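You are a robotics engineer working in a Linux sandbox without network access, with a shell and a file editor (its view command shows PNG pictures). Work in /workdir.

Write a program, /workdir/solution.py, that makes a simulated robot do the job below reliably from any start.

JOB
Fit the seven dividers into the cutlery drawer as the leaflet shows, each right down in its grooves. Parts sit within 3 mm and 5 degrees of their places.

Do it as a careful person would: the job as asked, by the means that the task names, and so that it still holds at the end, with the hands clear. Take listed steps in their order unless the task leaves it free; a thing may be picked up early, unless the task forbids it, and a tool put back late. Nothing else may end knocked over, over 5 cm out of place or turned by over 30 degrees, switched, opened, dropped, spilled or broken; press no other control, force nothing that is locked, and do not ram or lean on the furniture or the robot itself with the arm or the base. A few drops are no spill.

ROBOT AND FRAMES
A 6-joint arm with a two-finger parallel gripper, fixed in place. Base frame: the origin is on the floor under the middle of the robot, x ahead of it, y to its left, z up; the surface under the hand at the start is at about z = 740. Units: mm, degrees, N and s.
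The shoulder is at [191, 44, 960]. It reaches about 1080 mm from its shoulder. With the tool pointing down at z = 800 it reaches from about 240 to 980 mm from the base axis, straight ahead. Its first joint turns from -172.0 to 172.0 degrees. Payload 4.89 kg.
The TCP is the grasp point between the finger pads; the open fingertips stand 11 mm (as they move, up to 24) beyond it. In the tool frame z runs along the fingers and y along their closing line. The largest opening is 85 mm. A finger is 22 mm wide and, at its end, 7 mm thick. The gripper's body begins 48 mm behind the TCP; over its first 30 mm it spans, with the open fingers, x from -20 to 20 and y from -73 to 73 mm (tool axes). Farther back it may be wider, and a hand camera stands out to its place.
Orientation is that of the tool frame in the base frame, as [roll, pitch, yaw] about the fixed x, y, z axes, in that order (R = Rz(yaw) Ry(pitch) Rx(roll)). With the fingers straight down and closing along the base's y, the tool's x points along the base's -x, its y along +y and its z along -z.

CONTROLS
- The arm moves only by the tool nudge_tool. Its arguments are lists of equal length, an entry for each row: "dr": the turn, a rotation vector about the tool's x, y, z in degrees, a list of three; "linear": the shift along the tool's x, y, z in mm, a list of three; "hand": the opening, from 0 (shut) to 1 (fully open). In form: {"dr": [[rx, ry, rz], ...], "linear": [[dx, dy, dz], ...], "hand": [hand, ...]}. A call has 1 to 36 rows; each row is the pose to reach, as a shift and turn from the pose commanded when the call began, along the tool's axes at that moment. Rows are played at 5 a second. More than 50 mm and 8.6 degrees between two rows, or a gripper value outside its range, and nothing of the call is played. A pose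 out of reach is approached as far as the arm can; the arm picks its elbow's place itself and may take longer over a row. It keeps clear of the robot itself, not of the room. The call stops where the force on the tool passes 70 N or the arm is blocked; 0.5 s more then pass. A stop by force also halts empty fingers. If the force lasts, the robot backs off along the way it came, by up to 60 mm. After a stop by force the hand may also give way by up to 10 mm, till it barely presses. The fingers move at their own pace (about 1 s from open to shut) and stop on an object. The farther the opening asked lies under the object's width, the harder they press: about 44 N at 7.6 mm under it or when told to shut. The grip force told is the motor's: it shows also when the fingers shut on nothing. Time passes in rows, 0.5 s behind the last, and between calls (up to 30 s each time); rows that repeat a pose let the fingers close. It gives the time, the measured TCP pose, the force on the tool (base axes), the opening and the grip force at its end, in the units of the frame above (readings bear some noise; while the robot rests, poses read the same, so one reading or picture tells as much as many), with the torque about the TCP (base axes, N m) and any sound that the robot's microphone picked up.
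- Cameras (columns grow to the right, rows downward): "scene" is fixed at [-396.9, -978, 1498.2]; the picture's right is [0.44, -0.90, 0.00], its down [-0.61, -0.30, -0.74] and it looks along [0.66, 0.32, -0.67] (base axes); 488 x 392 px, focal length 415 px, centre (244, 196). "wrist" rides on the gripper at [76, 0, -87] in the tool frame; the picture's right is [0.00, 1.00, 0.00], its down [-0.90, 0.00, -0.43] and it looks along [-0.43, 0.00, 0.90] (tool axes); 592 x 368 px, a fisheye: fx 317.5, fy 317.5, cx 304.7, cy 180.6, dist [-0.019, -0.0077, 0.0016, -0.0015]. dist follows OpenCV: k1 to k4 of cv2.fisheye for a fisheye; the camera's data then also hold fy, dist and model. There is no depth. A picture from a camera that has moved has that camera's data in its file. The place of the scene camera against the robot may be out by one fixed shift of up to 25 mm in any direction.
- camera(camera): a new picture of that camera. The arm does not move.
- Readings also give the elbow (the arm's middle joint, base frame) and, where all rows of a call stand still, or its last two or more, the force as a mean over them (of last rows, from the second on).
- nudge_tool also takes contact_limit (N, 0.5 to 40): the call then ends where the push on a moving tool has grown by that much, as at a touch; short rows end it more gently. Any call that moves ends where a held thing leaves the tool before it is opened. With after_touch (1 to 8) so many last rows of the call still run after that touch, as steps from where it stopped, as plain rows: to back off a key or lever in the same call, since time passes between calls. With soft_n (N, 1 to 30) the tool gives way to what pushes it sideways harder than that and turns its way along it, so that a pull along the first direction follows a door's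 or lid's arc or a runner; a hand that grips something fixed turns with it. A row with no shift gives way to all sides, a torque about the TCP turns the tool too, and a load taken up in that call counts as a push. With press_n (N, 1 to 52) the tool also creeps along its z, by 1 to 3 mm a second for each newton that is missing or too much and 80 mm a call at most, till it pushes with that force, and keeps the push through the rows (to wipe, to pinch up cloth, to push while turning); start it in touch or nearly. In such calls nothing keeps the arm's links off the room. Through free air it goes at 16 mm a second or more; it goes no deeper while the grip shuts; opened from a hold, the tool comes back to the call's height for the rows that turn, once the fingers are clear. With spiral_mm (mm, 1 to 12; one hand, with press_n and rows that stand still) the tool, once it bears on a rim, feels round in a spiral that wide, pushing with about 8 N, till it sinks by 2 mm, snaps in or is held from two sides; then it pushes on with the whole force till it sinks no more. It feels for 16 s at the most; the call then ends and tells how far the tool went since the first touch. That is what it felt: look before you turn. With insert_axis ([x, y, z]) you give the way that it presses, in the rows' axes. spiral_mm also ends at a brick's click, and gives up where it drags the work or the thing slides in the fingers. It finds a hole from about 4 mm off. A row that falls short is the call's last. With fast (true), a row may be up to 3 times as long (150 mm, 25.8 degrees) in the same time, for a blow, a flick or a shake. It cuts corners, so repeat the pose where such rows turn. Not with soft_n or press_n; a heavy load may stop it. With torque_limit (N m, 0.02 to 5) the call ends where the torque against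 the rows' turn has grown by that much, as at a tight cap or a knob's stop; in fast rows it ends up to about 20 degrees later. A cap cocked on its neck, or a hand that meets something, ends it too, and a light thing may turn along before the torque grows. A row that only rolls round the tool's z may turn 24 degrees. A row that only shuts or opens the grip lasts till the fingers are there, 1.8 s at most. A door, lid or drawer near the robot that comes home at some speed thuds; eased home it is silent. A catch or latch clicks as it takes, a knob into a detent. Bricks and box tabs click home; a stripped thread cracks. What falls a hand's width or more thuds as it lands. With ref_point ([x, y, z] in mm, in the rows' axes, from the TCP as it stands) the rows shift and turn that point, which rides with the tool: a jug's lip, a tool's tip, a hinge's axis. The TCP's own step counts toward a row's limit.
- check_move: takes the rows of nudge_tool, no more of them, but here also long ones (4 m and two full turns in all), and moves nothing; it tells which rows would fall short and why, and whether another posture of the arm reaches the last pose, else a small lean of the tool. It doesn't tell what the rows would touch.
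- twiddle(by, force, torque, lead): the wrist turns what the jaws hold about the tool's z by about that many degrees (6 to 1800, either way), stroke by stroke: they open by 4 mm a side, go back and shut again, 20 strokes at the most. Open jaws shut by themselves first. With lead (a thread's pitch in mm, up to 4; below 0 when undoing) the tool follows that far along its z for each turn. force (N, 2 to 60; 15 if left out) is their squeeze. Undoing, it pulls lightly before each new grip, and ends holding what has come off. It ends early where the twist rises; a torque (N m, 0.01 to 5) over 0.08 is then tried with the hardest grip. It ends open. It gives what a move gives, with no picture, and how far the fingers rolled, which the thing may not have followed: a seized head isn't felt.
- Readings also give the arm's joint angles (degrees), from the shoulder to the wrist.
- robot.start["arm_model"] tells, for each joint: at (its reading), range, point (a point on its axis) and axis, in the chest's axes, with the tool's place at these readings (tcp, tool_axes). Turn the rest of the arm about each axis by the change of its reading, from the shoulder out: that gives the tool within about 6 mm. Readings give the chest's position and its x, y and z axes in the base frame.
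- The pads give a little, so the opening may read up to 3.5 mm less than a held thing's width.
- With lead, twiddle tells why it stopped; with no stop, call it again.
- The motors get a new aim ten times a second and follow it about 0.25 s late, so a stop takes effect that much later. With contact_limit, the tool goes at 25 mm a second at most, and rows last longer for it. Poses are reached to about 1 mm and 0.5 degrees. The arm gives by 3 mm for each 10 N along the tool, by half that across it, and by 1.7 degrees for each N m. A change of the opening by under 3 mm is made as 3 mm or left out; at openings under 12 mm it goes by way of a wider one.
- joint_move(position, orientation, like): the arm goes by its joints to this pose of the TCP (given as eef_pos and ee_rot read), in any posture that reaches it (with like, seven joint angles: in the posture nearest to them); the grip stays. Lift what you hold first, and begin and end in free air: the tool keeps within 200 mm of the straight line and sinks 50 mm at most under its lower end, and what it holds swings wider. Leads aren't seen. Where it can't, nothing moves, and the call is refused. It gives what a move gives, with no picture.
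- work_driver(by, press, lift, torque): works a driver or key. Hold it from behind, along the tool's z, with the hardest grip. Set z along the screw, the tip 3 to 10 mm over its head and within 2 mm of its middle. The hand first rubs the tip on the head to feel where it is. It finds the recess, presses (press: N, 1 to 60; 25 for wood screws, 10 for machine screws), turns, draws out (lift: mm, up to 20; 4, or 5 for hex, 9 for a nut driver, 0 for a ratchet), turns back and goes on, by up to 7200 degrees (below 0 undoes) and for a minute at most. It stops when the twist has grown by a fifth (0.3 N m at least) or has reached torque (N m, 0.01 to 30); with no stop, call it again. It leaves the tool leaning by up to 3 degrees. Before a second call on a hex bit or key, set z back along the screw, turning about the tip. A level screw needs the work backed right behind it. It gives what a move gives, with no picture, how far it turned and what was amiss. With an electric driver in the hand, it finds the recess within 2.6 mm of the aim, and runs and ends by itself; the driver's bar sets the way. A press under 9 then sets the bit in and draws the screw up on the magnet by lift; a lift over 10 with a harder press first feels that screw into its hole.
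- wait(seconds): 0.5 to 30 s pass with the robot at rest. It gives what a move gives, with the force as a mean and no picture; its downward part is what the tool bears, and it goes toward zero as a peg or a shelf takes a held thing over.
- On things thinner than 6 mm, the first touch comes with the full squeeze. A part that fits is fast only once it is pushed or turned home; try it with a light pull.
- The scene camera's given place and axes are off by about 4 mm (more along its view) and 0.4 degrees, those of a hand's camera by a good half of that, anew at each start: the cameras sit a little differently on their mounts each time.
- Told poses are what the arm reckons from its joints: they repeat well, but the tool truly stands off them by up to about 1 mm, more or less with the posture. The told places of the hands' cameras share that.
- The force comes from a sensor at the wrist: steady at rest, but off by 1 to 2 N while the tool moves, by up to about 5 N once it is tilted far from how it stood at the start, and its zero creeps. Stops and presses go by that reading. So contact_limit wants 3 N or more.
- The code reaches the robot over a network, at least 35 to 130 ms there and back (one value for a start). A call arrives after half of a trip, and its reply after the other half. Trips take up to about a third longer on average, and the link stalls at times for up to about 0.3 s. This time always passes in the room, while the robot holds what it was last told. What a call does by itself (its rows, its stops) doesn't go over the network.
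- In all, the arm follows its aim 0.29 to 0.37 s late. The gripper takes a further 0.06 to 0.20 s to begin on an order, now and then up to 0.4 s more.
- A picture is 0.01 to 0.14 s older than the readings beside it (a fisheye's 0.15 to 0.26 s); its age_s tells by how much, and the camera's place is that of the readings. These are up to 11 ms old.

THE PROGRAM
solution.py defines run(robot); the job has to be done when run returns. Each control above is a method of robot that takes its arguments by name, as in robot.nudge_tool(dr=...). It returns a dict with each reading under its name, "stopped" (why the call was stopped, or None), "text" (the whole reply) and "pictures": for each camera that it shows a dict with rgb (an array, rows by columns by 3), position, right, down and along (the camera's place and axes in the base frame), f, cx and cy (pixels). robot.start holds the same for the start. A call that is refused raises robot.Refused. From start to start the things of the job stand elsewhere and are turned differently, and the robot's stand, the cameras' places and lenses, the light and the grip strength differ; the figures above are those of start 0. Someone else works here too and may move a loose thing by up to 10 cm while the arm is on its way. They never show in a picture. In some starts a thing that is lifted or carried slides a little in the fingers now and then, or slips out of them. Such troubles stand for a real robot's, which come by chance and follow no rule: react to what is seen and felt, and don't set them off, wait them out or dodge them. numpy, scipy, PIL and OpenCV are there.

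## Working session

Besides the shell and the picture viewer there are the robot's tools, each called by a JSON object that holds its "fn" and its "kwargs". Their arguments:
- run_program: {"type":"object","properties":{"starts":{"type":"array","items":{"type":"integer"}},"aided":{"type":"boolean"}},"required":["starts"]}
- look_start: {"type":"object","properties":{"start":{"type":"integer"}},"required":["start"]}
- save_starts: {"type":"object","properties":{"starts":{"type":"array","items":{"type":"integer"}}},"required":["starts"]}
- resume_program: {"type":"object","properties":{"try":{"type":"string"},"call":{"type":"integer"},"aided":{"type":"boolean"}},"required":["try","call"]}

Start 0 reads:
clock: 0.0
eef_pos: [314.9, -340.2, 1018.6]
ee_rot: [180.0, 0.0, -179.9]
ft_force: [0.0, 0.0, 0.0]
ft_torque: [0.0, 0.0, 0.0]
width: 85.1
grasp_force: 0.1
joint angles: [-71.5, -9.5, 0.0, 117.1, 107.6, 90.0, -71.6]
elbow: [44.0, 69.1, 1379.1]
chest position: [-0.2, 0.2, 960.0]
chest axes: [[1.0, -0.0002, 0.0], [0.0002, 1.0, 0.0], [0.0, 0.0, 1.0]]
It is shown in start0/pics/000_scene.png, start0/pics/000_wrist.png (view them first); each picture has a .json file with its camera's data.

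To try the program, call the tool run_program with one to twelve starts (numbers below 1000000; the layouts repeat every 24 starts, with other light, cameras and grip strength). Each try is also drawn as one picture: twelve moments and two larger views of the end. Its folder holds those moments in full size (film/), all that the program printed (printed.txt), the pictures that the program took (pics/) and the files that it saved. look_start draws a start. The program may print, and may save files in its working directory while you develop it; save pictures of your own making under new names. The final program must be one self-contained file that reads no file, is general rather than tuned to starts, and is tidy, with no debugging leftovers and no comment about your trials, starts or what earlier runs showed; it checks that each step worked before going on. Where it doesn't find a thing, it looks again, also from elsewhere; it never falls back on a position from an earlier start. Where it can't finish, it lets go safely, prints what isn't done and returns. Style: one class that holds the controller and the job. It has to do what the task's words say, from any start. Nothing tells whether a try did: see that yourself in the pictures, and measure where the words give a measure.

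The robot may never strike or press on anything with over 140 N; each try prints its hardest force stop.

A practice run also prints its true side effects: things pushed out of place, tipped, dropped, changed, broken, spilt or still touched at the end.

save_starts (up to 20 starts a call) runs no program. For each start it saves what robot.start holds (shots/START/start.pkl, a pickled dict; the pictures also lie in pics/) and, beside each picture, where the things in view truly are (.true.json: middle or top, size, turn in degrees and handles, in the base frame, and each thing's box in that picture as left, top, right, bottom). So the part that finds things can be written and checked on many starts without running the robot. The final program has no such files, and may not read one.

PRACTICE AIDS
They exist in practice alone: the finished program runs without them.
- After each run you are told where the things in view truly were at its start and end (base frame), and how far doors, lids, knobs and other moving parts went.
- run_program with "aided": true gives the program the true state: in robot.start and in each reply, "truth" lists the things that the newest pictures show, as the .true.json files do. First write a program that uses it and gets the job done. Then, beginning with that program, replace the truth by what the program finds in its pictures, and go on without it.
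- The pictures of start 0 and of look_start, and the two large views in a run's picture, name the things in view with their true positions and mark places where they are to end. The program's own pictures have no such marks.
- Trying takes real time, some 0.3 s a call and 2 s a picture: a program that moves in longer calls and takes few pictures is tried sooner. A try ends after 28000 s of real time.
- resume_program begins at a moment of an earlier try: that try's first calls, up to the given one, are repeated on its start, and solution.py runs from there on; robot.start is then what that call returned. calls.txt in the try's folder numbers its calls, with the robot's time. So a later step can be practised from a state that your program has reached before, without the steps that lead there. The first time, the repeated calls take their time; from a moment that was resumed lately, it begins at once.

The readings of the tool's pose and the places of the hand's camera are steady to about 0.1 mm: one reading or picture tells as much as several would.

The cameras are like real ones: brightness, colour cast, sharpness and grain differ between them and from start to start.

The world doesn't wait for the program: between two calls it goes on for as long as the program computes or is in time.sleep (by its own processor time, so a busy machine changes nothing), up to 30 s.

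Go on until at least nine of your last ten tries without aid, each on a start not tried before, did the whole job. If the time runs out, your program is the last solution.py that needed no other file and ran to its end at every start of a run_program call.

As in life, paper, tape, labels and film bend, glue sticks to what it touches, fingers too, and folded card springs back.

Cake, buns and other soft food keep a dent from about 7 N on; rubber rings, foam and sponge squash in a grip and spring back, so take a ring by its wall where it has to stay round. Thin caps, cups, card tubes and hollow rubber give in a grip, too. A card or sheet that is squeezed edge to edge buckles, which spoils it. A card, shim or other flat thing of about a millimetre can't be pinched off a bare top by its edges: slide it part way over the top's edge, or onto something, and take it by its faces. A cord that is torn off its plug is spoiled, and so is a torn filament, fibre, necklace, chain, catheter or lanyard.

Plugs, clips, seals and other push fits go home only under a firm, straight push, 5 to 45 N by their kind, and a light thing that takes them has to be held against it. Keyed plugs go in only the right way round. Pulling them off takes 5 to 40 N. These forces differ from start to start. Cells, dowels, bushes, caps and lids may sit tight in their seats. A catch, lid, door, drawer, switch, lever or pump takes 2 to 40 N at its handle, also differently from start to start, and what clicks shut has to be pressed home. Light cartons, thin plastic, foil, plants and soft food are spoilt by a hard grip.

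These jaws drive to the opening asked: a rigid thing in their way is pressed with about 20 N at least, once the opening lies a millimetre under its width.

```bash
cd /workdir; ls -laR . | head -50; cat start0/pics/*.json; nproc; free -g; python3 -c "import cv2, scipy, numpy; print(cv2.__version__, scipy.__version__, numpy.__version__)"
```

```text
.:
total 16
drwxr-xr-x  4 agent agent 4096 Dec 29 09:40 .
drwxr-xr-x 22 root  root  4096 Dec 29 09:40 ..
drwxr-xr-x  2 agent agent 4096 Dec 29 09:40 pics
drwxr-xr-x  3 agent agent 4096 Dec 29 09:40 start0

./pics:
total 8
drwxr-xr-x 2 agent agent 4096 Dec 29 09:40 .
drwxr-xr-x 4 agent agent 4096 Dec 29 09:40 ..

./start0:
total 12
drwxr-xr-x 3 agent agent 4096 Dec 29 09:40 .
drwxr-xr-x 4 agent agent 4096 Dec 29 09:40 ..
drwxr-xr-x 2 agent agent 4096 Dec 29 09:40 pics

./start0/pics:
total 576
drwxr-xr-x 2 agent agent   4096 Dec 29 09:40 .
drwxr-xr-x 3 agent agent   4096 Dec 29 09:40 ..
-rw-r--r-- 1 agent agent    197 Jan  1  1970 000_scene.json
-rw-r--r-- 1 agent agent 299216 Jan  1  1970 000_scene.png
-rw-r--r-- 1 agent agent    272 Jan  1  1970 000_wrist.json
-rw-r--r-- 1 agent agent 267036 Jan  1  1970 000_wrist.png
{"position": [-396.9, -978.0, 1498.2], "right": [0.4392, -0.8984, 0.0], "down": [-0.6053, -0.2959, -0.739], "along": [0.6639, 0.3245, -0.6737], "f": 415.2, "cx": 244.0, "cy": 196.0, "age_s": 0.089}{"position": [239.9, -339.5, 1105.4], "right": [-0.0019, 1.0, -0.0005], "down": [0.9035, 0.0019, 0.4286], "along": [0.4286, 0.0004, -0.9035], "f": 317.5, "cx": 304.7, "cy": 180.6, "fy": 317.5, "dist": [-0.019, -0.0077, 0.0016, -0.0015], "model": "fisheye", "age_s": 0.228}2
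               total        used        free      shared  buff/cache   available
Mem:               3           0           3           0           0           3
Swap:              0           0           0
4.12.0 1.16.1 2.3.5
```

View /workdir/start0/pics/000_scene.png

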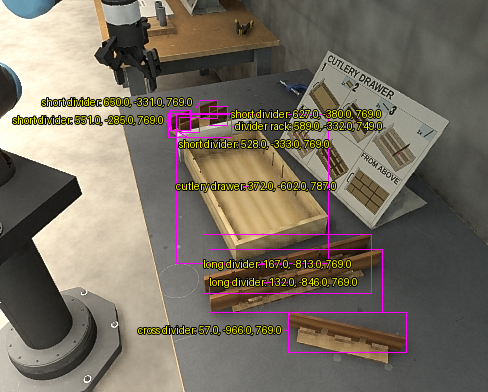

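View /workdir/start0/pics/000_wrist.png

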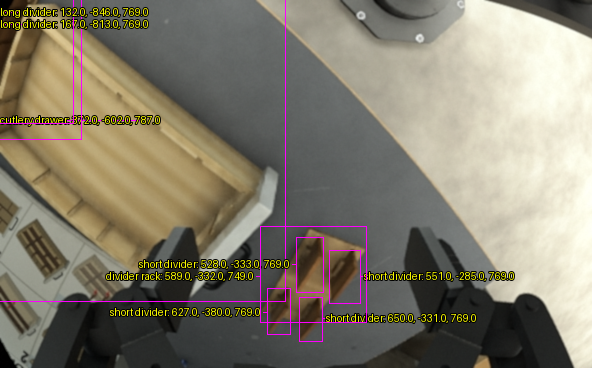

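{"fn": "save_starts", "kwargs": {"starts": [0,1,2,3,4,5,6,7,8,9,10,11]}}

```text
shots/0: start.pkl, pics/000_scene.true.json, pics/000_wrist.true.json
shots/1: start.pkl, pics/000_scene.true.json, pics/000_wrist.true.json
shots/2: start.pkl, pics/000_scene.true.json, pics/000_wrist.true.json
shots/3: start.pkl, pics/000_scene.true.json, pics/000_wrist.true.json
shots/4: start.pkl, pics/000_scene.true.json, pics/000_wrist.true.json
shots/5: start.pkl, pics/000_scene.true.json, pics/000_wrist.true.json
shots/6: start.pkl, pics/000_scene.true.json, pics/000_wrist.true.json
shots/7: start.pkl, pics/000_scene.true.json, pics/000_wrist.true.json
shots/8: start.pkl, pics/000_scene.true.json, pics/000_wrist.true.json
shots/9: start.pkl, pics/000_scene.true.json, pics/000_wrist.true.json
shots/10: start.pkl, pics/000_scene.true.json, pics/000_wrist.true.json
shots/11: start.pkl, pics/000_scene.true.json, pics/000_wrist.true.json
```

{"fn": "look_start", "kwargs": {"start": 1}}

```text
clock: 0.0
eef_pos: [246.7, -432.6, 1017.3]
ee_rot: [180.0, 0.0, -180.0]
ft_force: [0.0, 0.0, 0.0]
ft_torque: [0.0, 0.0, 0.0]
width: 85.2
grasp_force: 0.0
joint angles: [-83.2, -2.7, 0.0, 111.3, 108.7, 90.0, -83.2]
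elbow: [64.8, 20.0, 1385.0]
chest position: [-0.3, -0.1, 960.0]
chest axes: [[1.0, 0.0, 0.0], [0.0, 1.0, 0.0], [0.0, 0.0, 1.0]]
pictures: runs/002_start1/pics/000_scene.png, runs/002_start1/pics/000_wrist.png
```

```bash
cd /workdir; ls shots/0 shots/0/pics; cat shots/0/pics/000_scene.true.json; echo; cat shots/0/pics/000_wrist.true.json; python3 -c "
import pickle
d=pickle.load(open('shots/0/start.pkl','rb'))
for k,v in d.items():
    if k!='pictures': print(k,':',v)
    else:
        for c,p in v.items(): print(c,{a:(b if a!='rgb' else b.shape) for a,b in p.items()})
"
```

```text
shots/0:
pics
start.pkl

shots/0/pics:
000_scene.json
000_scene.png
000_scene.true.json
000_wrist.json
000_wrist.png
000_wrist.true.json
{"time_s": 0.0, "things": [{"name": "cutlery drawer", "centre": [372.0, -602.0, 787.0], "size": [456.0, 256.0, 95.0], "yaw": -131.0, "tilt": 0, "foot_top_z": [740.0, 835.0], "handles": [[517.0, -436.0, 800.0]], "box": [176, 114, 328, 263]}, {"name": "long divider", "centre": [167.0, -813.0, 769.0], "size": [385.0, 10.0, 46.0], "yaw": -46.0, "tilt": 0, "foot_top_z": [746.0, 792.0], "box": [203, 234, 371, 293]}, {"name": "long divider", "centre": [132.0, -846.0, 769.0], "size": [385.0, 10.0, 46.0], "yaw": -46.0, "tilt": 0, "foot_top_z": [746.0, 792.0], "box": [209, 249, 382, 312]}, {"name": "cross divider", "centre": [57.0, -966.0, 769.0], "size": [6.0, 214.0, 46.0], "yaw": -168.0, "tilt": 0, "foot_top_z": [746.0, 792.0], "box": [288, 312, 406, 352]}, {"name": "short divider", "centre": [551.0, -285.0, 769.0], "size": [6.0, 69.0, 46.0], "yaw": -115.0, "tilt": 0, "foot_top_z": [746.0, 792.0], "box": [170, 110, 190, 130]}, {"name": "short divider", "centre": [650.0, -331.0, 769.0], "size": [6.0, 69.0, 46.0], "yaw": -115.0, "tilt": 0, "foot_top_z": [746.0, 792.0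], "box": [199, 100, 217, 118]}, {"name": "short divider", "centre": [528.0, -333.0, 769.0], "size": [6.0, 69.0, 46.0], "yaw": -115.0, "tilt": 0, "foot_top_z": [746.0, 792.0], "box": [179, 117, 199, 132]}, {"name": "short divider", "centre": [627.0, -380.0, 769.0], "size": [6.0, 69.0, 46.0], "yaw": -115.0, "tilt": 0, "foot_top_z": [746.0, 792.0], "box": [209, 106, 227, 125]}, {"name": "divider rack", "centre": [589.0, -332.0, 749.0], "size": [90.0, 190.0, 18.0], "yaw": -115.0, "tilt": 0, "foot_top_z": [740.0, 758.0], "box": [168, 113, 231, 137]}]}
{"time_s": 0.0, "things": [{"name": "cutlery drawer", "centre": [372.0, -602.0, 787.0], "size": [456.0, 256.0, 95.0], "yaw": -131.0, "tilt": 0, "foot_top_z": [740.0, 835.0], "handles": [[517.0, -436.0, 800.0]], "box": [-7, -60, 285, 301]}, {"name": "long divider", "centre": [167.0, -813.0, 769.0], "size": [385.0, 10.0, 46.0], "yaw": -46.0, "tilt": 0, "foot_top_z": [746.0, 792.0], "box": [-32, -85, 81, 139]}, {"name": "long divider", "centre": [132.0, -846.0, 769.0], "size": [385.0, 10.0, 46.0], "yaw": -46.0, "tilt": 0, "foot_top_z": [746.0, 792.0], "box": [-38, -99, 73, 123]}, {"name": "cross divider", "centre": [57.0, -966.0, 769.0], "size": [6.0, 214.0, 46.0], "yaw": -168.0, "tilt": 0, "foot_top_z": [746.0, 792.0]}, {"name": "short divider", "centre": [551.0, -285.0, 769.0], "size": [6.0, 69.0, 46.0], "yaw": -115.0, "tilt": 0, "foot_top_z": [746.0, 792.0], "box": [329, 250, 360, 303]}, {"name": "short divider", "centre": [650.0, -331.0, 769.0], "size": [6.0, 69.0, 46.0], "yaw": -115.0, "tilt": 0, "foot_top_z": [746.0, 792.0], "box": [299, 297, 322, 341]}, {"name": "short divider", "centre": [528.0, -333.0, 769.0], "size": [6.0, 69.0, 46.0], "yaw": -115.0, "tilt": 0, "foot_top_z": [746.0, 792.0], "box": [296, 237, 323, 292]},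 {"name": "short divider", "centre": [627.0, -380.0, 769.0], "size": [6.0, 69.0, 46.0], "yaw": -115.0, "tilt": 0, "foot_top_z": [746.0, 792.0], "box": [267, 288, 290, 334]}, {"name": "divider rack", "centre": [589.0, -332.0, 749.0], "size": [90.0, 190.0, 18.0], "yaw": -115.0, "tilt": 0, "foot_top_z": [740.0, 758.0], "box": [260, 226, 366, 322]}]}stopped : None
text : clock: 0.0
eef_pos: [314.9, -340.2, 1018.6]
ee_rot: [180.0, 0.0, -179.9]
ft_force: [0.0, 0.0, 0.0]
ft_torque: [0.0, 0.0, 0.0]
width: 85.1
grasp_force: 0.1
joint angles: [-71.5, -9.5, 0.0, 117.1, 107.6, 90.0, -71.6]
elbow: [44.0, 69.1, 1379.1]
chest position: [-0.2, 0.2, 960.0]
chest axes: [[1.0, -0.0002, 0.0], [0.0002, 1.0, 0.0], [0.0, 0.0, 1.0]]
clock : 0.0
eef_pos : [314.9, -340.2, 1018.6]
ee_rot : [180.0, 0.0, -179.9]
ft_force : [0.0, 0.0, 0.0]
ft_torque : [0.0, 0.0, 0.0]
width : 85.1
grasp_force : 0.1
joint angles : [-71.5, -9.5, 0.0, 117.1, 107.6, 90.0, -71.6]
elbow : [44.0, 69.1, 1379.1]
chest position : [-0.2, 0.2, 960.0]
chest axes : [[1.0, -0.0002, 0.0], [0.0002, 1.0, 0.0], [0.0, 0.0, 1.0]]
scene {'position': array([-396.9, -978. , 1498.2]), 'right': array([ 0.4392, -0.8984,  0.    ]), 'down': array([-0.6053, -0.2959, -0.739 ]), 'along': array([ 0.6639,  0.3245, -0.6737]), 'f': 415.2, 'cx': 244.0, 'cy': 196.0, 'age_s': 0.089, 'rgb': (392, 488, 3)}
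wrist {'position': array([ 239.9, -339.5, 1105.4]), 'right': array([-1.9e-03,  1.0e+00, -5.0e-04]), 'down': array([0.9035, 0.0019, 0.4286]), 'along': array([ 4.286e-01,  4.000e-04, -9.035e-01]), 'f': 317.5, 'cx': 304.7, 'cy': 180.6, 'fy': 317.5, 'dist': array([-0.019 , -0.0077,  0.0016, -0.0015]), 'model': 'fisheye', 'age_s': 0.228, 'rgb': (368, 592, 3)}
arm_model : {'at': [-71.49, -9.5, 0.0, 117.1, 107.63, 90.04, -71.59], 'range': [[-170.0, 170.0], [-95.0, 112.0], [0.0, 0.0], [2.0, 164.0], [-66.0, 273.0], [-170.0, 170.0], [-175.0, 175.0]], 'point': [[60.0, 0.0, 0.0], [190.9, 43.8, 0.0], [190.9, 43.8, 0.0], [44.4, 68.7, 419.2], [163.0, -285.6, 300.6], [283.4, -245.3, 300.6], [315.1, -340.2, 200.7]], 'axis': [[0.0, 0.0, 1.0], [0.9483, 0.3174, 0.0], [0.0, 0.0, 0.0], [0.9483, 0.3174, 0.0], [-0.9483, -0.3174, 0.0], [-0.3174, 0.9483, -0.0004], [-0.0005, -0.0006, -1.0]], 'slides': [False, False, False, False, False, False, False], 'tcp': [315.0, -340.3, 58.6], 'tool_axes': [[-1.0, -0.0017, 0.0005], [-0.0017, 1.0, -0.0006], [-0.0005, -0.0006, -1.0]]}
```

View /workdir/runs/002_start1/pics/000_scene.png

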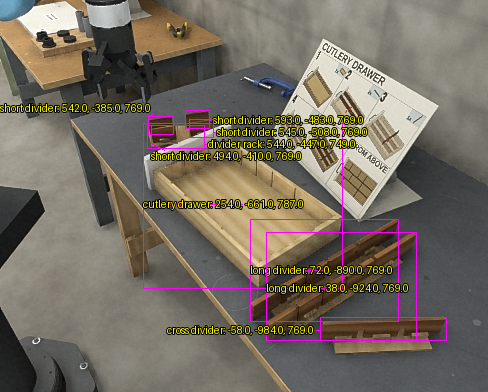

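{"fn": "save_starts", "kwargs": {"starts": [12,13,14,15,16,17,18,19,20,21,22,23]}}

```text
shots/12: start.pkl, pics/000_scene.true.json, pics/000_wrist.true.json
shots/13: start.pkl, pics/000_scene.true.json, pics/000_wrist.true.json
shots/14: start.pkl, pics/000_scene.true.json, pics/000_wrist.true.json
shots/15: start.pkl, pics/000_scene.true.json, pics/000_wrist.true.json
shots/16: start.pkl, pics/000_scene.true.json, pics/000_wrist.true.json
shots/17: start.pkl, pics/000_scene.true.json, pics/000_wrist.true.json
shots/18: start.pkl, pics/000_scene.true.json, pics/000_wrist.true.json
shots/19: start.pkl, pics/000_scene.true.json, pics/000_wrist.true.json
shots/20: start.pkl, pics/000_scene.true.json, pics/000_wrist.true.json
shots/21: start.pkl, pics/000_scene.true.json, pics/000_wrist.true.json
shots/22: start.pkl, pics/000_scene.true.json, pics/000_wrist.true.json
shots/23: start.pkl, pics/000_scene.true.json, pics/000_wrist.true.json
```

```bash
cd /workdir; mkdir -p dev; cat > dev/mont.py <<'E'
import pickle,numpy as np,cv2,json
for g in range(2):
    ims=[]
    for s in range(12*g,12*g+12):
        d=pickle.load(open(f'shots/{s}/start.pkl','rb'))
        im=d['pictures']['scene']['rgb'][:,:,::-1].copy()
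        cv2.putText(im,str(s),(5,20),0,0.7,(0,0,255),2)
        ims.append(im)
    cv2.imwrite(f'dev/mont{g}.png',np.vstack([np.hstack(ims[i*4:i*4+4]) for i in range(3)]))
for s in range(24):
    d=pickle.load(open(f'shots/{s}/start.pkl','rb'))
    t=json.load(open(f'shots/{s}/pics/000_scene.true.json'))['things']
    print(s,d['eef_pos'],d['pictures']['scene']['position'], d['pictures']['scene']['f'], d['pictures']['wrist']['f'])
    for x in t: print('    ',x['name'],x['centre'],x['size'],x['yaw'],x.get('handles',''))
E
python3 dev/mont.py
```

```text
0 [314.9, -340.2, 1018.6] [-396.9 -978.  1498.2] 415.2 317.5
     cutlery drawer [372.0, -602.0, 787.0] [456.0, 256.0, 95.0] -131.0 [[517.0, -436.0, 800.0]]
     long divider [167.0, -813.0, 769.0] [385.0, 10.0, 46.0] -46.0 
     long divider [132.0, -846.0, 769.0] [385.0, 10.0, 46.0] -46.0 
     cross divider [57.0, -966.0, 769.0] [6.0, 214.0, 46.0] -168.0 
     short divider [551.0, -285.0, 769.0] [6.0, 69.0, 46.0] -115.0 
     short divider [650.0, -331.0, 769.0] [6.0, 69.0, 46.0] -115.0 
     short divider [528.0, -333.0, 769.0] [6.0, 69.0, 46.0] -115.0 
     short divider [627.0, -380.0, 769.0] [6.0, 69.0, 46.0] -115.0 
     divider rack [589.0, -332.0, 749.0] [90.0, 190.0, 18.0] -115.0 
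1 [246.7, -432.6, 1017.3] [-558.9 -838.3 1463.1] 452.7 317.5
     cutlery drawer [254.0, -661.0, 787.0] [456.0, 256.0, 95.0] -131.0 [[400.0, -496.0, 800.0]]
     long divider [72.0, -890.0, 769.0] [385.0, 10.0, 46.0] -45.0 
     long divider [38.0, -924.0, 769.0] [385.0, 10.0, 46.0] -45.0 
     cross divider [-58.0, -984.0, 769.0] [6.0, 214.0, 46.0] -167.0 
     short divider [542.0, -385.0, 769.0] [6.0, 69.0, 46.0] -153.0 
     short divider [593.0, -483.0, 769.0] [6.0, 69.0, 46.0] -153.0 
     short divider [494.0, -410.0, 769.0] [6.0, 69.0, 46.0] -153.0 
     short divider [545.0, -508.0, 769.0] [6.0, 69.0, 46.0] -153.0 
     divider rack [544.0, -447.0, 749.0] [90.0, 190.0, 18.0] -153.0 
2 [246.1, -422.4, 1079.1] [ 470.1   48.1 1631.1] 413.9 317.5
     cutlery drawer [344.0, -536.0, 787.0] [456.0, 256.0, 95.0] -143.0 [[520.0, -404.0, 800.0]]
     long divider [142.0, -743.0, 769.0] [385.0, 10.0, 46.0] -43.0 
     long divider [109.0, -779.0, 769.0] [385.0, 10.0, 46.0] -43.0 
     cross divider [-27.0, -785.0, 769.0] [6.0, 214.0, 46.0] -130.0 
     short divider [537.0, -191.0, 769.0] [6.0, 69.0, 46.0] -140.0 
     short divider [608.0, -275.0, 769.0] [6.0, 69.0, 46.0] -140.0 
     short divider [496.0, -226.0, 769.0] [6.0, 69.0, 46.0] -140.0 
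     short divider [567.0, -310.0, 769.0] [6.0, 69.0, 46.0] -140.0 
3 [28.0, -472.0, 996.2] [-330.4 -837.5 1584.1] 369.0 317.5
     cutlery drawer [405.0, -665.0, 787.0] [456.0, 256.0, 95.0] -125.0 [[530.0, -484.0, 800.0]]
     long divider [209.0, -890.0, 769.0] [385.0, 10.0, 46.0] -43.0 
     long divider [176.0, -925.0, 769.0] [385.0, 10.0, 46.0] -43.0 
     cross divider [-7.0, -905.0, 769.0] [6.0, 214.0, 46.0] -138.0 
     short divider [630.0, -289.0, 769.0] [6.0, 69.0, 46.0] -171.0 
     short divider [648.0, -397.0, 769.0] [6.0, 69.0, 46.0] -171.0 
     short divider [577.0, -297.0, 769.0] [6.0, 69.0, 46.0] -171.0 
     short divider [595.0, -406.0, 769.0] [6.0, 69.0, 46.0] -171.0 
4 [187.4, -469.0, 1041.9] [-487.8 -836.3 1535.6] 435.0 317.5
     cutlery drawer [247.0, -558.0, 787.0] [456.0, 256.0, 95.0] 43.0 [[88.0, -709.0, 800.0]]
     long divider [74.0, -823.0, 769.0] [385.0, 10.0, 46.0] -48.0 
     long divider [38.0, -855.0, 769.0] [385.0, 10.0, 46.0] -48.0 
     cross divider [-62.0, -869.0, 769.0] [6.0, 214.0, 46.0] -134.0 
     short divider [435.0, -209.0, 769.0] [6.0, 69.0, 46.0] -154.0 
     short divider [483.0, -308.0, 769.0] [6.0, 69.0, 46.0] -154.0 
     short divider [387.0, -233.0, 769.0] [6.0, 69.0, 46.0] -154.0 
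     short divider [434.0, -332.0, 769.0] [6.0, 69.0, 46.0] -154.0 
     divider rack [435.0, -270.0, 749.0] [90.0, 190.0, 18.0] -154.0 
5 [365.3, -443.9, 1094.8] [ 516.   161.  1399.5] 475.9 317.5
     cutlery drawer [403.0, -572.0, 787.0] [456.0, 256.0, 95.0] -130.0 [[544.0, -404.0, 800.0]]
     long divider [222.0, -803.0, 769.0] [385.0, 10.0, 46.0] -47.0 
     long divider [187.0, -835.0, 769.0] [385.0, 10.0, 46.0] -47.0 
     cross divider [102.0, -889.0, 769.0] [6.0, 214.0, 46.0] -137.0 
     short divider [702.0, -334.0, 769.0] [6.0, 69.0, 46.0] -146.0 
     short divider [763.0, -426.0, 769.0] [6.0, 69.0, 46.0] -146.0 
     short divider [657.0, -364.0, 769.0] [6.0, 69.0, 46.0] -146.0 
     short divider [718.0, -456.0, 769.0] [6.0, 69.0, 46.0] -146.0 
6 [-164.7, -758.4, 1010.0] [ 431.7  275.2 1807.4] 538.5 317.5
     cutlery drawer [245.0, -590.0, 787.0] [456.0, 256.0, 95.0] -129.0 [[385.0, -420.0, 800.0]]
     long divider [153.0, -889.0, 769.0] [385.0, 10.0, 46.0] -44.0 
     long divider [120.0, -923.0, 769.0] [385.0, 10.0, 46.0] -44.0 
     cross divider [12.0, -917.0, 769.0] [6.0, 214.0, 46.0] -135.0 
     short divider [491.0, -318.0, 769.0] [6.0, 69.0, 46.0] -123.0 
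     short divider [583.0, -378.0, 769.0] [6.0, 69.0, 46.0] -123.0 
     short divider [462.0, -363.0, 769.0] [6.0, 69.0, 46.0] -123.0 
     short divider [554.0, -423.0, 769.0] [6.0, 69.0, 46.0] -123.0 
     divider rack [12.0, -917.0, 749.0] [60.0, 170.0, 18.0] -135.0 
     divider rack [136.0, -906.0, 749.0] [84.0, 300.0, 18.0] -134.0 
7 [53.7, -591.4, 1052.4] [ 287.4   45.9 1621.2] 447.4 317.5
     cutlery drawer [282.0, -456.0, 787.0] [456.0, 256.0, 95.0] -135.0 [[437.0, -300.0, 800.0]]
     long divider [126.0, -727.0, 769.0] [385.0, 10.0, 46.0] -46.0 
     long divider [91.0, -761.0, 769.0] [385.0, 10.0, 46.0] -46.0 
     cross divider [-19.0, -838.0, 769.0] [6.0, 214.0, 46.0] -165.0 
     short divider [564.0, -264.0, 769.0] [6.0, 69.0, 46.0] -142.0 
     short divider [633.0, -350.0, 769.0] [6.0, 69.0, 46.0] -142.0 
     short divider [522.0, -297.0, 769.0] [6.0, 69.0, 46.0] -142.0 
     short divider [590.0, -384.0, 769.0] [6.0, 69.0, 46.0] -142.0 
     divider rack [108.0, -744.0, 749.0] [84.0, 300.0, 18.0] -136.0 
     divider rack [-19.0, -838.0, 749.0] [60.0, 170.0, 18.0] -165.0 
8 [225.2, -483.5, 1022.6] [ 584.4   89.8 1549.8] 428.8 317.5
     cutlery drawer [443.0, -649.0, 787.0] [456.0, 256.0, 95.0] -140.0 [[613.0, -508.0, 800.0]]
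     long divider [231.0, -848.0, 769.0] [385.0, 10.0, 46.0] -45.0 
     long divider [197.0, -882.0, 769.0] [385.0, 10.0, 46.0] -45.0 
     cross divider [187.0, -990.0, 769.0] [6.0, 214.0, 46.0] -126.0 
     short divider [661.0, -293.0, 769.0] [6.0, 69.0, 46.0] -130.0 
     short divider [745.0, -363.0, 769.0] [6.0, 69.0, 46.0] -130.0 
     short divider [626.0, -334.0, 769.0] [6.0, 69.0, 46.0] -130.0 
     short divider [710.0, -405.0, 769.0] [6.0, 69.0, 46.0] -130.0 
9 [500.5, -177.5, 1006.2] [-830.5 -755.6 1617.5] 538.5 317.5
     cutlery drawer [283.0, -670.0, 787.0] [456.0, 256.0, 95.0] -125.0 [[410.0, -491.0, 800.0]]
     long divider [65.0, -870.0, 769.0] [385.0, 10.0, 46.0] -51.0 
     long divider [28.0, -901.0, 769.0] [385.0, 10.0, 46.0] -51.0 
     cross divider [-105.0, -917.0, 769.0] [6.0, 214.0, 46.0] -141.0 
     short divider [500.0, -389.0, 769.0] [6.0, 69.0, 46.0] -140.0 
     short divider [571.0, -472.0, 769.0] [6.0, 69.0, 46.0] -140.0 
     short divider [459.0, -424.0, 769.0] [6.0, 69.0, 46.0] -140.0 
     short divider [530.0, -507.0, 769.0] [6.0, 69.0, 46.0] -140.0 
     divider rack [515.0, -448.0, 749.0] [90.0, 190.0, 18.0] -140.0 
10 [257.0, -419.3, 1084.9] [-518.4 -832.7 1397.6] 433.8 317.5
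     cutlery drawer [345.0, -627.0, 787.0] [456.0, 256.0, 95.0] 41.0 [[178.0, -770.0, 800.0]]
     long divider [147.0, -833.0, 769.0] [385.0, 10.0, 46.0] -46.0 
     long divider [112.0, -866.0, 769.0] [385.0, 10.0, 46.0] -46.0 
     cross divider [-52.0, -859.0, 769.0] [6.0, 214.0, 46.0] -104.0 
     short divider [603.0, -321.0, 769.0] [6.0, 69.0, 46.0] -165.0 
     short divider [632.0, -427.0, 769.0] [6.0, 69.0, 46.0] -165.0 
     short divider [551.0, -335.0, 769.0] [6.0, 69.0, 46.0] -165.0 
     short divider [580.0, -441.0, 769.0] [6.0, 69.0, 46.0] -165.0 
11 [462.1, -349.6, 1006.0] [-403.7 -713.6 1570.7] 444.6 317.5
     cutlery drawer [298.0, -647.0, 787.0] [456.0, 256.0, 95.0] -133.0 [[449.0, -487.0, 800.0]]
     long divider [108.0, -852.0, 769.0] [385.0, 10.0, 46.0] -44.0 
     long divider [74.0, -886.0, 769.0] [385.0, 10.0, 46.0] -44.0 
     cross divider [-10.0, -915.0, 769.0] [6.0, 214.0, 46.0] -132.0 
     short divider [536.0, -304.0, 769.0] [6.0, 69.0, 46.0] -151.0 
     short divider [589.0, -400.0, 769.0] [6.0, 69.0, 46.0] -151.0 
     short divider [489.0, -330.0, 769.0] [6.0, 69.0, 46.0] -151.0 
     short divider [542.0, -426.0, 769.0] [6.0, 69.0, 46.0] -151.0 
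     divider rack [539.0, -365.0, 749.0] [90.0, 190.0, 18.0] -151.0 
12 [584.3, -147.8, 1012.8] [-423.3 -510.3 1966.2] 519.6 317.5
     cutlery drawer [385.0, -528.0, 787.0] [456.0, 256.0, 95.0] -135.0 [[542.0, -374.0, 800.0]]
     long divider [170.0, -754.0, 769.0] [385.0, 10.0, 46.0] -49.0 
     long divider [133.0, -785.0, 769.0] [385.0, 10.0, 46.0] -49.0 
     cross divider [-22.0, -793.0, 769.0] [6.0, 214.0, 46.0] -140.0 
     short divider [570.0, -234.0, 769.0] [6.0, 69.0, 46.0] -111.0 
     short divider [672.0, -273.0, 769.0] [6.0, 69.0, 46.0] -111.0 
     short divider [550.0, -284.0, 769.0] [6.0, 69.0, 46.0] -111.0 
     short divider [653.0, -324.0, 769.0] [6.0, 69.0, 46.0] -111.0 
     divider rack [611.0, -279.0, 749.0] [90.0, 190.0, 18.0] -111.0 
13 [494.0, -198.2, 1090.4] [-548.4 -763.1 1456.7] 416.9 317.5
     cutlery drawer [347.0, -593.0, 787.0] [456.0, 256.0, 95.0] -147.0 [[531.0, -473.0, 800.0]]
     long divider [101.0, -786.0, 769.0] [385.0, 10.0, 46.0] -46.0 
     long divider [66.0, -820.0, 769.0] [385.0, 10.0, 46.0] -46.0 
     cross divider [8.0, -932.0, 769.0] [6.0, 214.0, 46.0] -164.0 
     short divider [512.0, -216.0, 769.0] [6.0, 69.0, 46.0] -152.0 
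     short divider [563.0, -313.0, 769.0] [6.0, 69.0, 46.0] -152.0 
     short divider [465.0, -241.0, 769.0] [6.0, 69.0, 46.0] -152.0 
     short divider [515.0, -338.0, 769.0] [6.0, 69.0, 46.0] -152.0 
     divider rack [514.0, -277.0, 749.0] [90.0, 190.0, 18.0] -152.0 
14 [515.7, -217.3, 1000.7] [-569.1 -543.2 1447.7] 410.7 317.5
     cutlery drawer [238.0, -582.0, 787.0] [456.0, 256.0, 95.0] -141.0 [[410.0, -445.0, 800.0]]
     long divider [90.0, -834.0, 769.0] [385.0, 10.0, 46.0] -48.0 
     long divider [54.0, -866.0, 769.0] [385.0, 10.0, 46.0] -48.0 
     cross divider [-108.0, -864.0, 769.0] [6.0, 214.0, 46.0] -168.0 
     short divider [535.0, -325.0, 769.0] [6.0, 69.0, 46.0] -158.0 
     short divider [576.0, -427.0, 769.0] [6.0, 69.0, 46.0] -158.0 
     short divider [485.0, -345.0, 769.0] [6.0, 69.0, 46.0] -158.0 
     short divider [526.0, -447.0, 769.0] [6.0, 69.0, 46.0] -158.0 
     divider rack [530.0, -386.0, 749.0] [90.0, 190.0, 18.0] -158.0 
15 [-163.0, -758.5, 1007.3] [ 441.9  358.  1683.5] 538.5 317.5
     cutlery drawer [330.0, -654.0, 787.0] [456.0, 256.0, 95.0] -135.0 [[485.0, -498.0, 800.0]]
     long divider [161.0, -872.0, 769.0] [385.0, 10.0, 46.0] -47.0 
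     long divider [126.0, -905.0, 769.0] [385.0, 10.0, 46.0] -47.0 
     cross divider [63.0, -1005.0, 769.0] [6.0, 214.0, 46.0] -159.0 
     short divider [532.0, -358.0, 769.0] [6.0, 69.0, 46.0] -127.0 
     short divider [619.0, -425.0, 769.0] [6.0, 69.0, 46.0] -127.0 
     short divider [499.0, -401.0, 769.0] [6.0, 69.0, 46.0] -127.0 
     short divider [586.0, -468.0, 769.0] [6.0, 69.0, 46.0] -127.0 
     divider rack [63.0, -1005.0, 749.0] [60.0, 170.0, 18.0] -159.0 
     divider rack [144.0, -889.0, 749.0] [84.0, 300.0, 18.0] -137.0 
16 [272.5, -510.3, 1100.0] [-387.4 -818.7 1587.1] 383.4 317.5
     cutlery drawer [288.0, -636.0, 787.0] [456.0, 256.0, 95.0] -141.0 [[458.0, -496.0, 800.0]]
     long divider [122.0, -873.0, 769.0] [385.0, 10.0, 46.0] -44.0 
     long divider [88.0, -907.0, 769.0] [385.0, 10.0, 46.0] -44.0 
     cross divider [-46.0, -919.0, 769.0] [6.0, 214.0, 46.0] -132.0 
     short divider [553.0, -314.0, 769.0] [6.0, 69.0, 46.0] -169.0 
     short divider [574.0, -422.0, 769.0] [6.0, 69.0, 46.0] -169.0 
     short divider [500.0, -324.0, 769.0] [6.0, 69.0, 46.0] -169.0 
     short divider [521.0, -432.0, 769.0] [6.0, 69.0, 46.0] -169.0 
17 [274.7, -443.7, 996.9] [-859.9 -737.4 1605.4] 538.5 317.5
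     cutlery drawer [305.0, -544.0, 787.0] [456.0, 256.0, 95.0] -130.0 [[446.0, -376.0, 800.0]]
     long divider [139.0, -797.0, 769.0] [385.0, 10.0, 46.0] -39.0 
     long divider [109.0, -834.0, 769.0] [385.0, 10.0, 46.0] -39.0 
     cross divider [22.0, -909.0, 769.0] [6.0, 214.0, 46.0] -126.0 
     short divider [468.0, -203.0, 769.0] [6.0, 69.0, 46.0] -124.0 
     short divider [559.0, -265.0, 769.0] [6.0, 69.0, 46.0] -124.0 
     short divider [437.0, -247.0, 769.0] [6.0, 69.0, 46.0] -124.0 
     short divider [528.0, -309.0, 769.0] [6.0, 69.0, 46.0] -124.0 
     divider rack [498.0, -256.0, 749.0] [90.0, 190.0, 18.0] -124.0 
18 [452.4, -94.6, 1017.9] [-397.7 -863.4 1476.6] 397.9 317.5
     cutlery drawer [327.0, -580.0, 787.0] [456.0, 256.0, 95.0] 66.0 [[238.0, -782.0, 800.0]]
     long divider [131.0, -814.0, 769.0] [385.0, 10.0, 46.0] -42.0 
     long divider [99.0, -849.0, 769.0] [385.0, 10.0, 46.0] -42.0 
     cross divider [-25.0, -842.0, 769.0] [6.0, 214.0, 46.0] -129.0 
     short divider [537.0, -288.0, 769.0] [6.0, 69.0, 46.0] -124.0 
     short divider [629.0, -349.0, 769.0] [6.0, 69.0, 46.0] -124.0 
     short divider [507.0, -333.0, 769.0] [6.0, 69.0, 46.0] -124.0 
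     short divider [599.0, -394.0, 769.0] [6.0, 69.0, 46.0] -124.0 
     divider rack [568.0, -341.0, 749.0] [90.0, 190.0, 18.0] -124.0 
19 [582.4, 60.8, 1062.0] [ -80.8 -821.3 1408.2] 396.0 317.5
     cutlery drawer [620.0, -347.0, 787.0] [456.0, 256.0, 95.0] -92.0 [[627.0, -127.0, 800.0]]
     long divider [574.0, -630.0, 769.0] [385.0, 10.0, 46.0] 4.0 
     long divider [577.0, -677.0, 769.0] [385.0, 10.0, 46.0] 4.0 
     cross divider [564.0, -761.0, 769.0] [6.0, 214.0, 46.0] -84.0 
     short divider [548.0, 56.0, 769.0] [6.0, 69.0, 46.0] -79.0 
     short divider [656.0, 77.0, 769.0] [6.0, 69.0, 46.0] -79.0 
     short divider [559.0, 3.0, 769.0] [6.0, 69.0, 46.0] -79.0 
     short divider [667.0, 24.0, 769.0] [6.0, 69.0, 46.0] -79.0 
     divider rack [607.0, 40.0, 749.0] [90.0, 190.0, 18.0] -79.0 
20 [583.8, -127.9, 1064.9] [-338.5 -513.7 1629.3] 397.9 317.5
     cutlery drawer [346.0, -594.0, 787.0] [456.0, 256.0, 95.0] -136.0 [[505.0, -441.0, 800.0]]
     long divider [135.0, -807.0, 769.0] [385.0, 10.0, 46.0] -42.0 
     long divider [103.0, -843.0, 769.0] [385.0, 10.0, 46.0] -42.0 
     cross divider [-11.0, -875.0, 769.0] [6.0, 214.0, 46.0] -158.0 
     short divider [513.0, -272.0, 769.0] [6.0, 69.0, 46.0] -124.0 
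     short divider [605.0, -333.0, 769.0] [6.0, 69.0, 46.0] -124.0 
     short divider [483.0, -317.0, 769.0] [6.0, 69.0, 46.0] -124.0 
     short divider [575.0, -378.0, 769.0] [6.0, 69.0, 46.0] -124.0 
     divider rack [544.0, -325.0, 749.0] [90.0, 190.0, 18.0] -124.0 
21 [426.6, -165.7, 1049.0] [-445.8 -631.7 1529. ] 428.8 317.5
     cutlery drawer [359.0, -536.0, 787.0] [456.0, 256.0, 95.0] -143.0 [[536.0, -405.0, 800.0]]
     long divider [196.0, -798.0, 769.0] [385.0, 10.0, 46.0] -49.0 
     long divider [160.0, -829.0, 769.0] [385.0, 10.0, 46.0] -49.0 
     cross divider [-2.0, -843.0, 769.0] [6.0, 214.0, 46.0] -118.0 
     short divider [615.0, -225.0, 769.0] [6.0, 69.0, 46.0] -144.0 
     short divider [679.0, -314.0, 769.0] [6.0, 69.0, 46.0] -144.0 
     short divider [571.0, -257.0, 769.0] [6.0, 69.0, 46.0] -144.0 
     short divider [636.0, -346.0, 769.0] [6.0, 69.0, 46.0] -144.0 
     divider rack [625.0, -286.0, 749.0] [90.0, 190.0, 18.0] -144.0 
22 [368.1, -484.1, 1039.7] [-647.1 -534.4 1881. ] 538.5 317.5
     cutlery drawer [312.0, -658.0, 787.0] [456.0, 256.0, 95.0] -133.0 [[464.0, -498.0, 800.0]]
     long divider [122.0, -884.0, 769.0] [385.0, 10.0, 46.0] -45.0 
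     long divider [88.0, -918.0, 769.0] [385.0, 10.0, 46.0] -45.0 
     cross divider [-41.0, -929.0, 769.0] [6.0, 214.0, 46.0] -143.0 
     short divider [522.0, -308.0, 769.0] [6.0, 69.0, 46.0] -156.0 
     short divider [567.0, -408.0, 769.0] [6.0, 69.0, 46.0] -156.0 
     short divider [472.0, -330.0, 769.0] [6.0, 69.0, 46.0] -156.0 
     short divider [517.0, -430.0, 769.0] [6.0, 69.0, 46.0] -156.0 
     divider rack [520.0, -369.0, 749.0] [90.0, 190.0, 18.0] -156.0 
23 [564.2, -128.7, 1080.3] [-487.3 -783.  1972.9] 442.9 317.5
     cutlery drawer [278.0, -510.0, 787.0] [456.0, 256.0, 95.0] -132.0 [[425.0, -347.0, 800.0]]
     long divider [109.0, -753.0, 769.0] [385.0, 10.0, 46.0] -53.0 
     long divider [71.0, -782.0, 769.0] [385.0, 10.0, 46.0] -53.0 
     cross divider [-98.0, -816.0, 769.0] [6.0, 214.0, 46.0] -118.0 
     short divider [551.0, -227.0, 769.0] [6.0, 69.0, 46.0] -163.0 
     short divider [584.0, -332.0, 769.0] [6.0, 69.0, 46.0] -163.0 
     short divider [499.0, -243.0, 769.0] [6.0, 69.0, 46.0] -163.0 
     short divider [532.0, -348.0, 769.0] [6.0, 69.0, 46.0] -163.0 
     divider rack [541.0, -287.0, 749.0] [90.0, 190.0, 18.0] -163.0 
```

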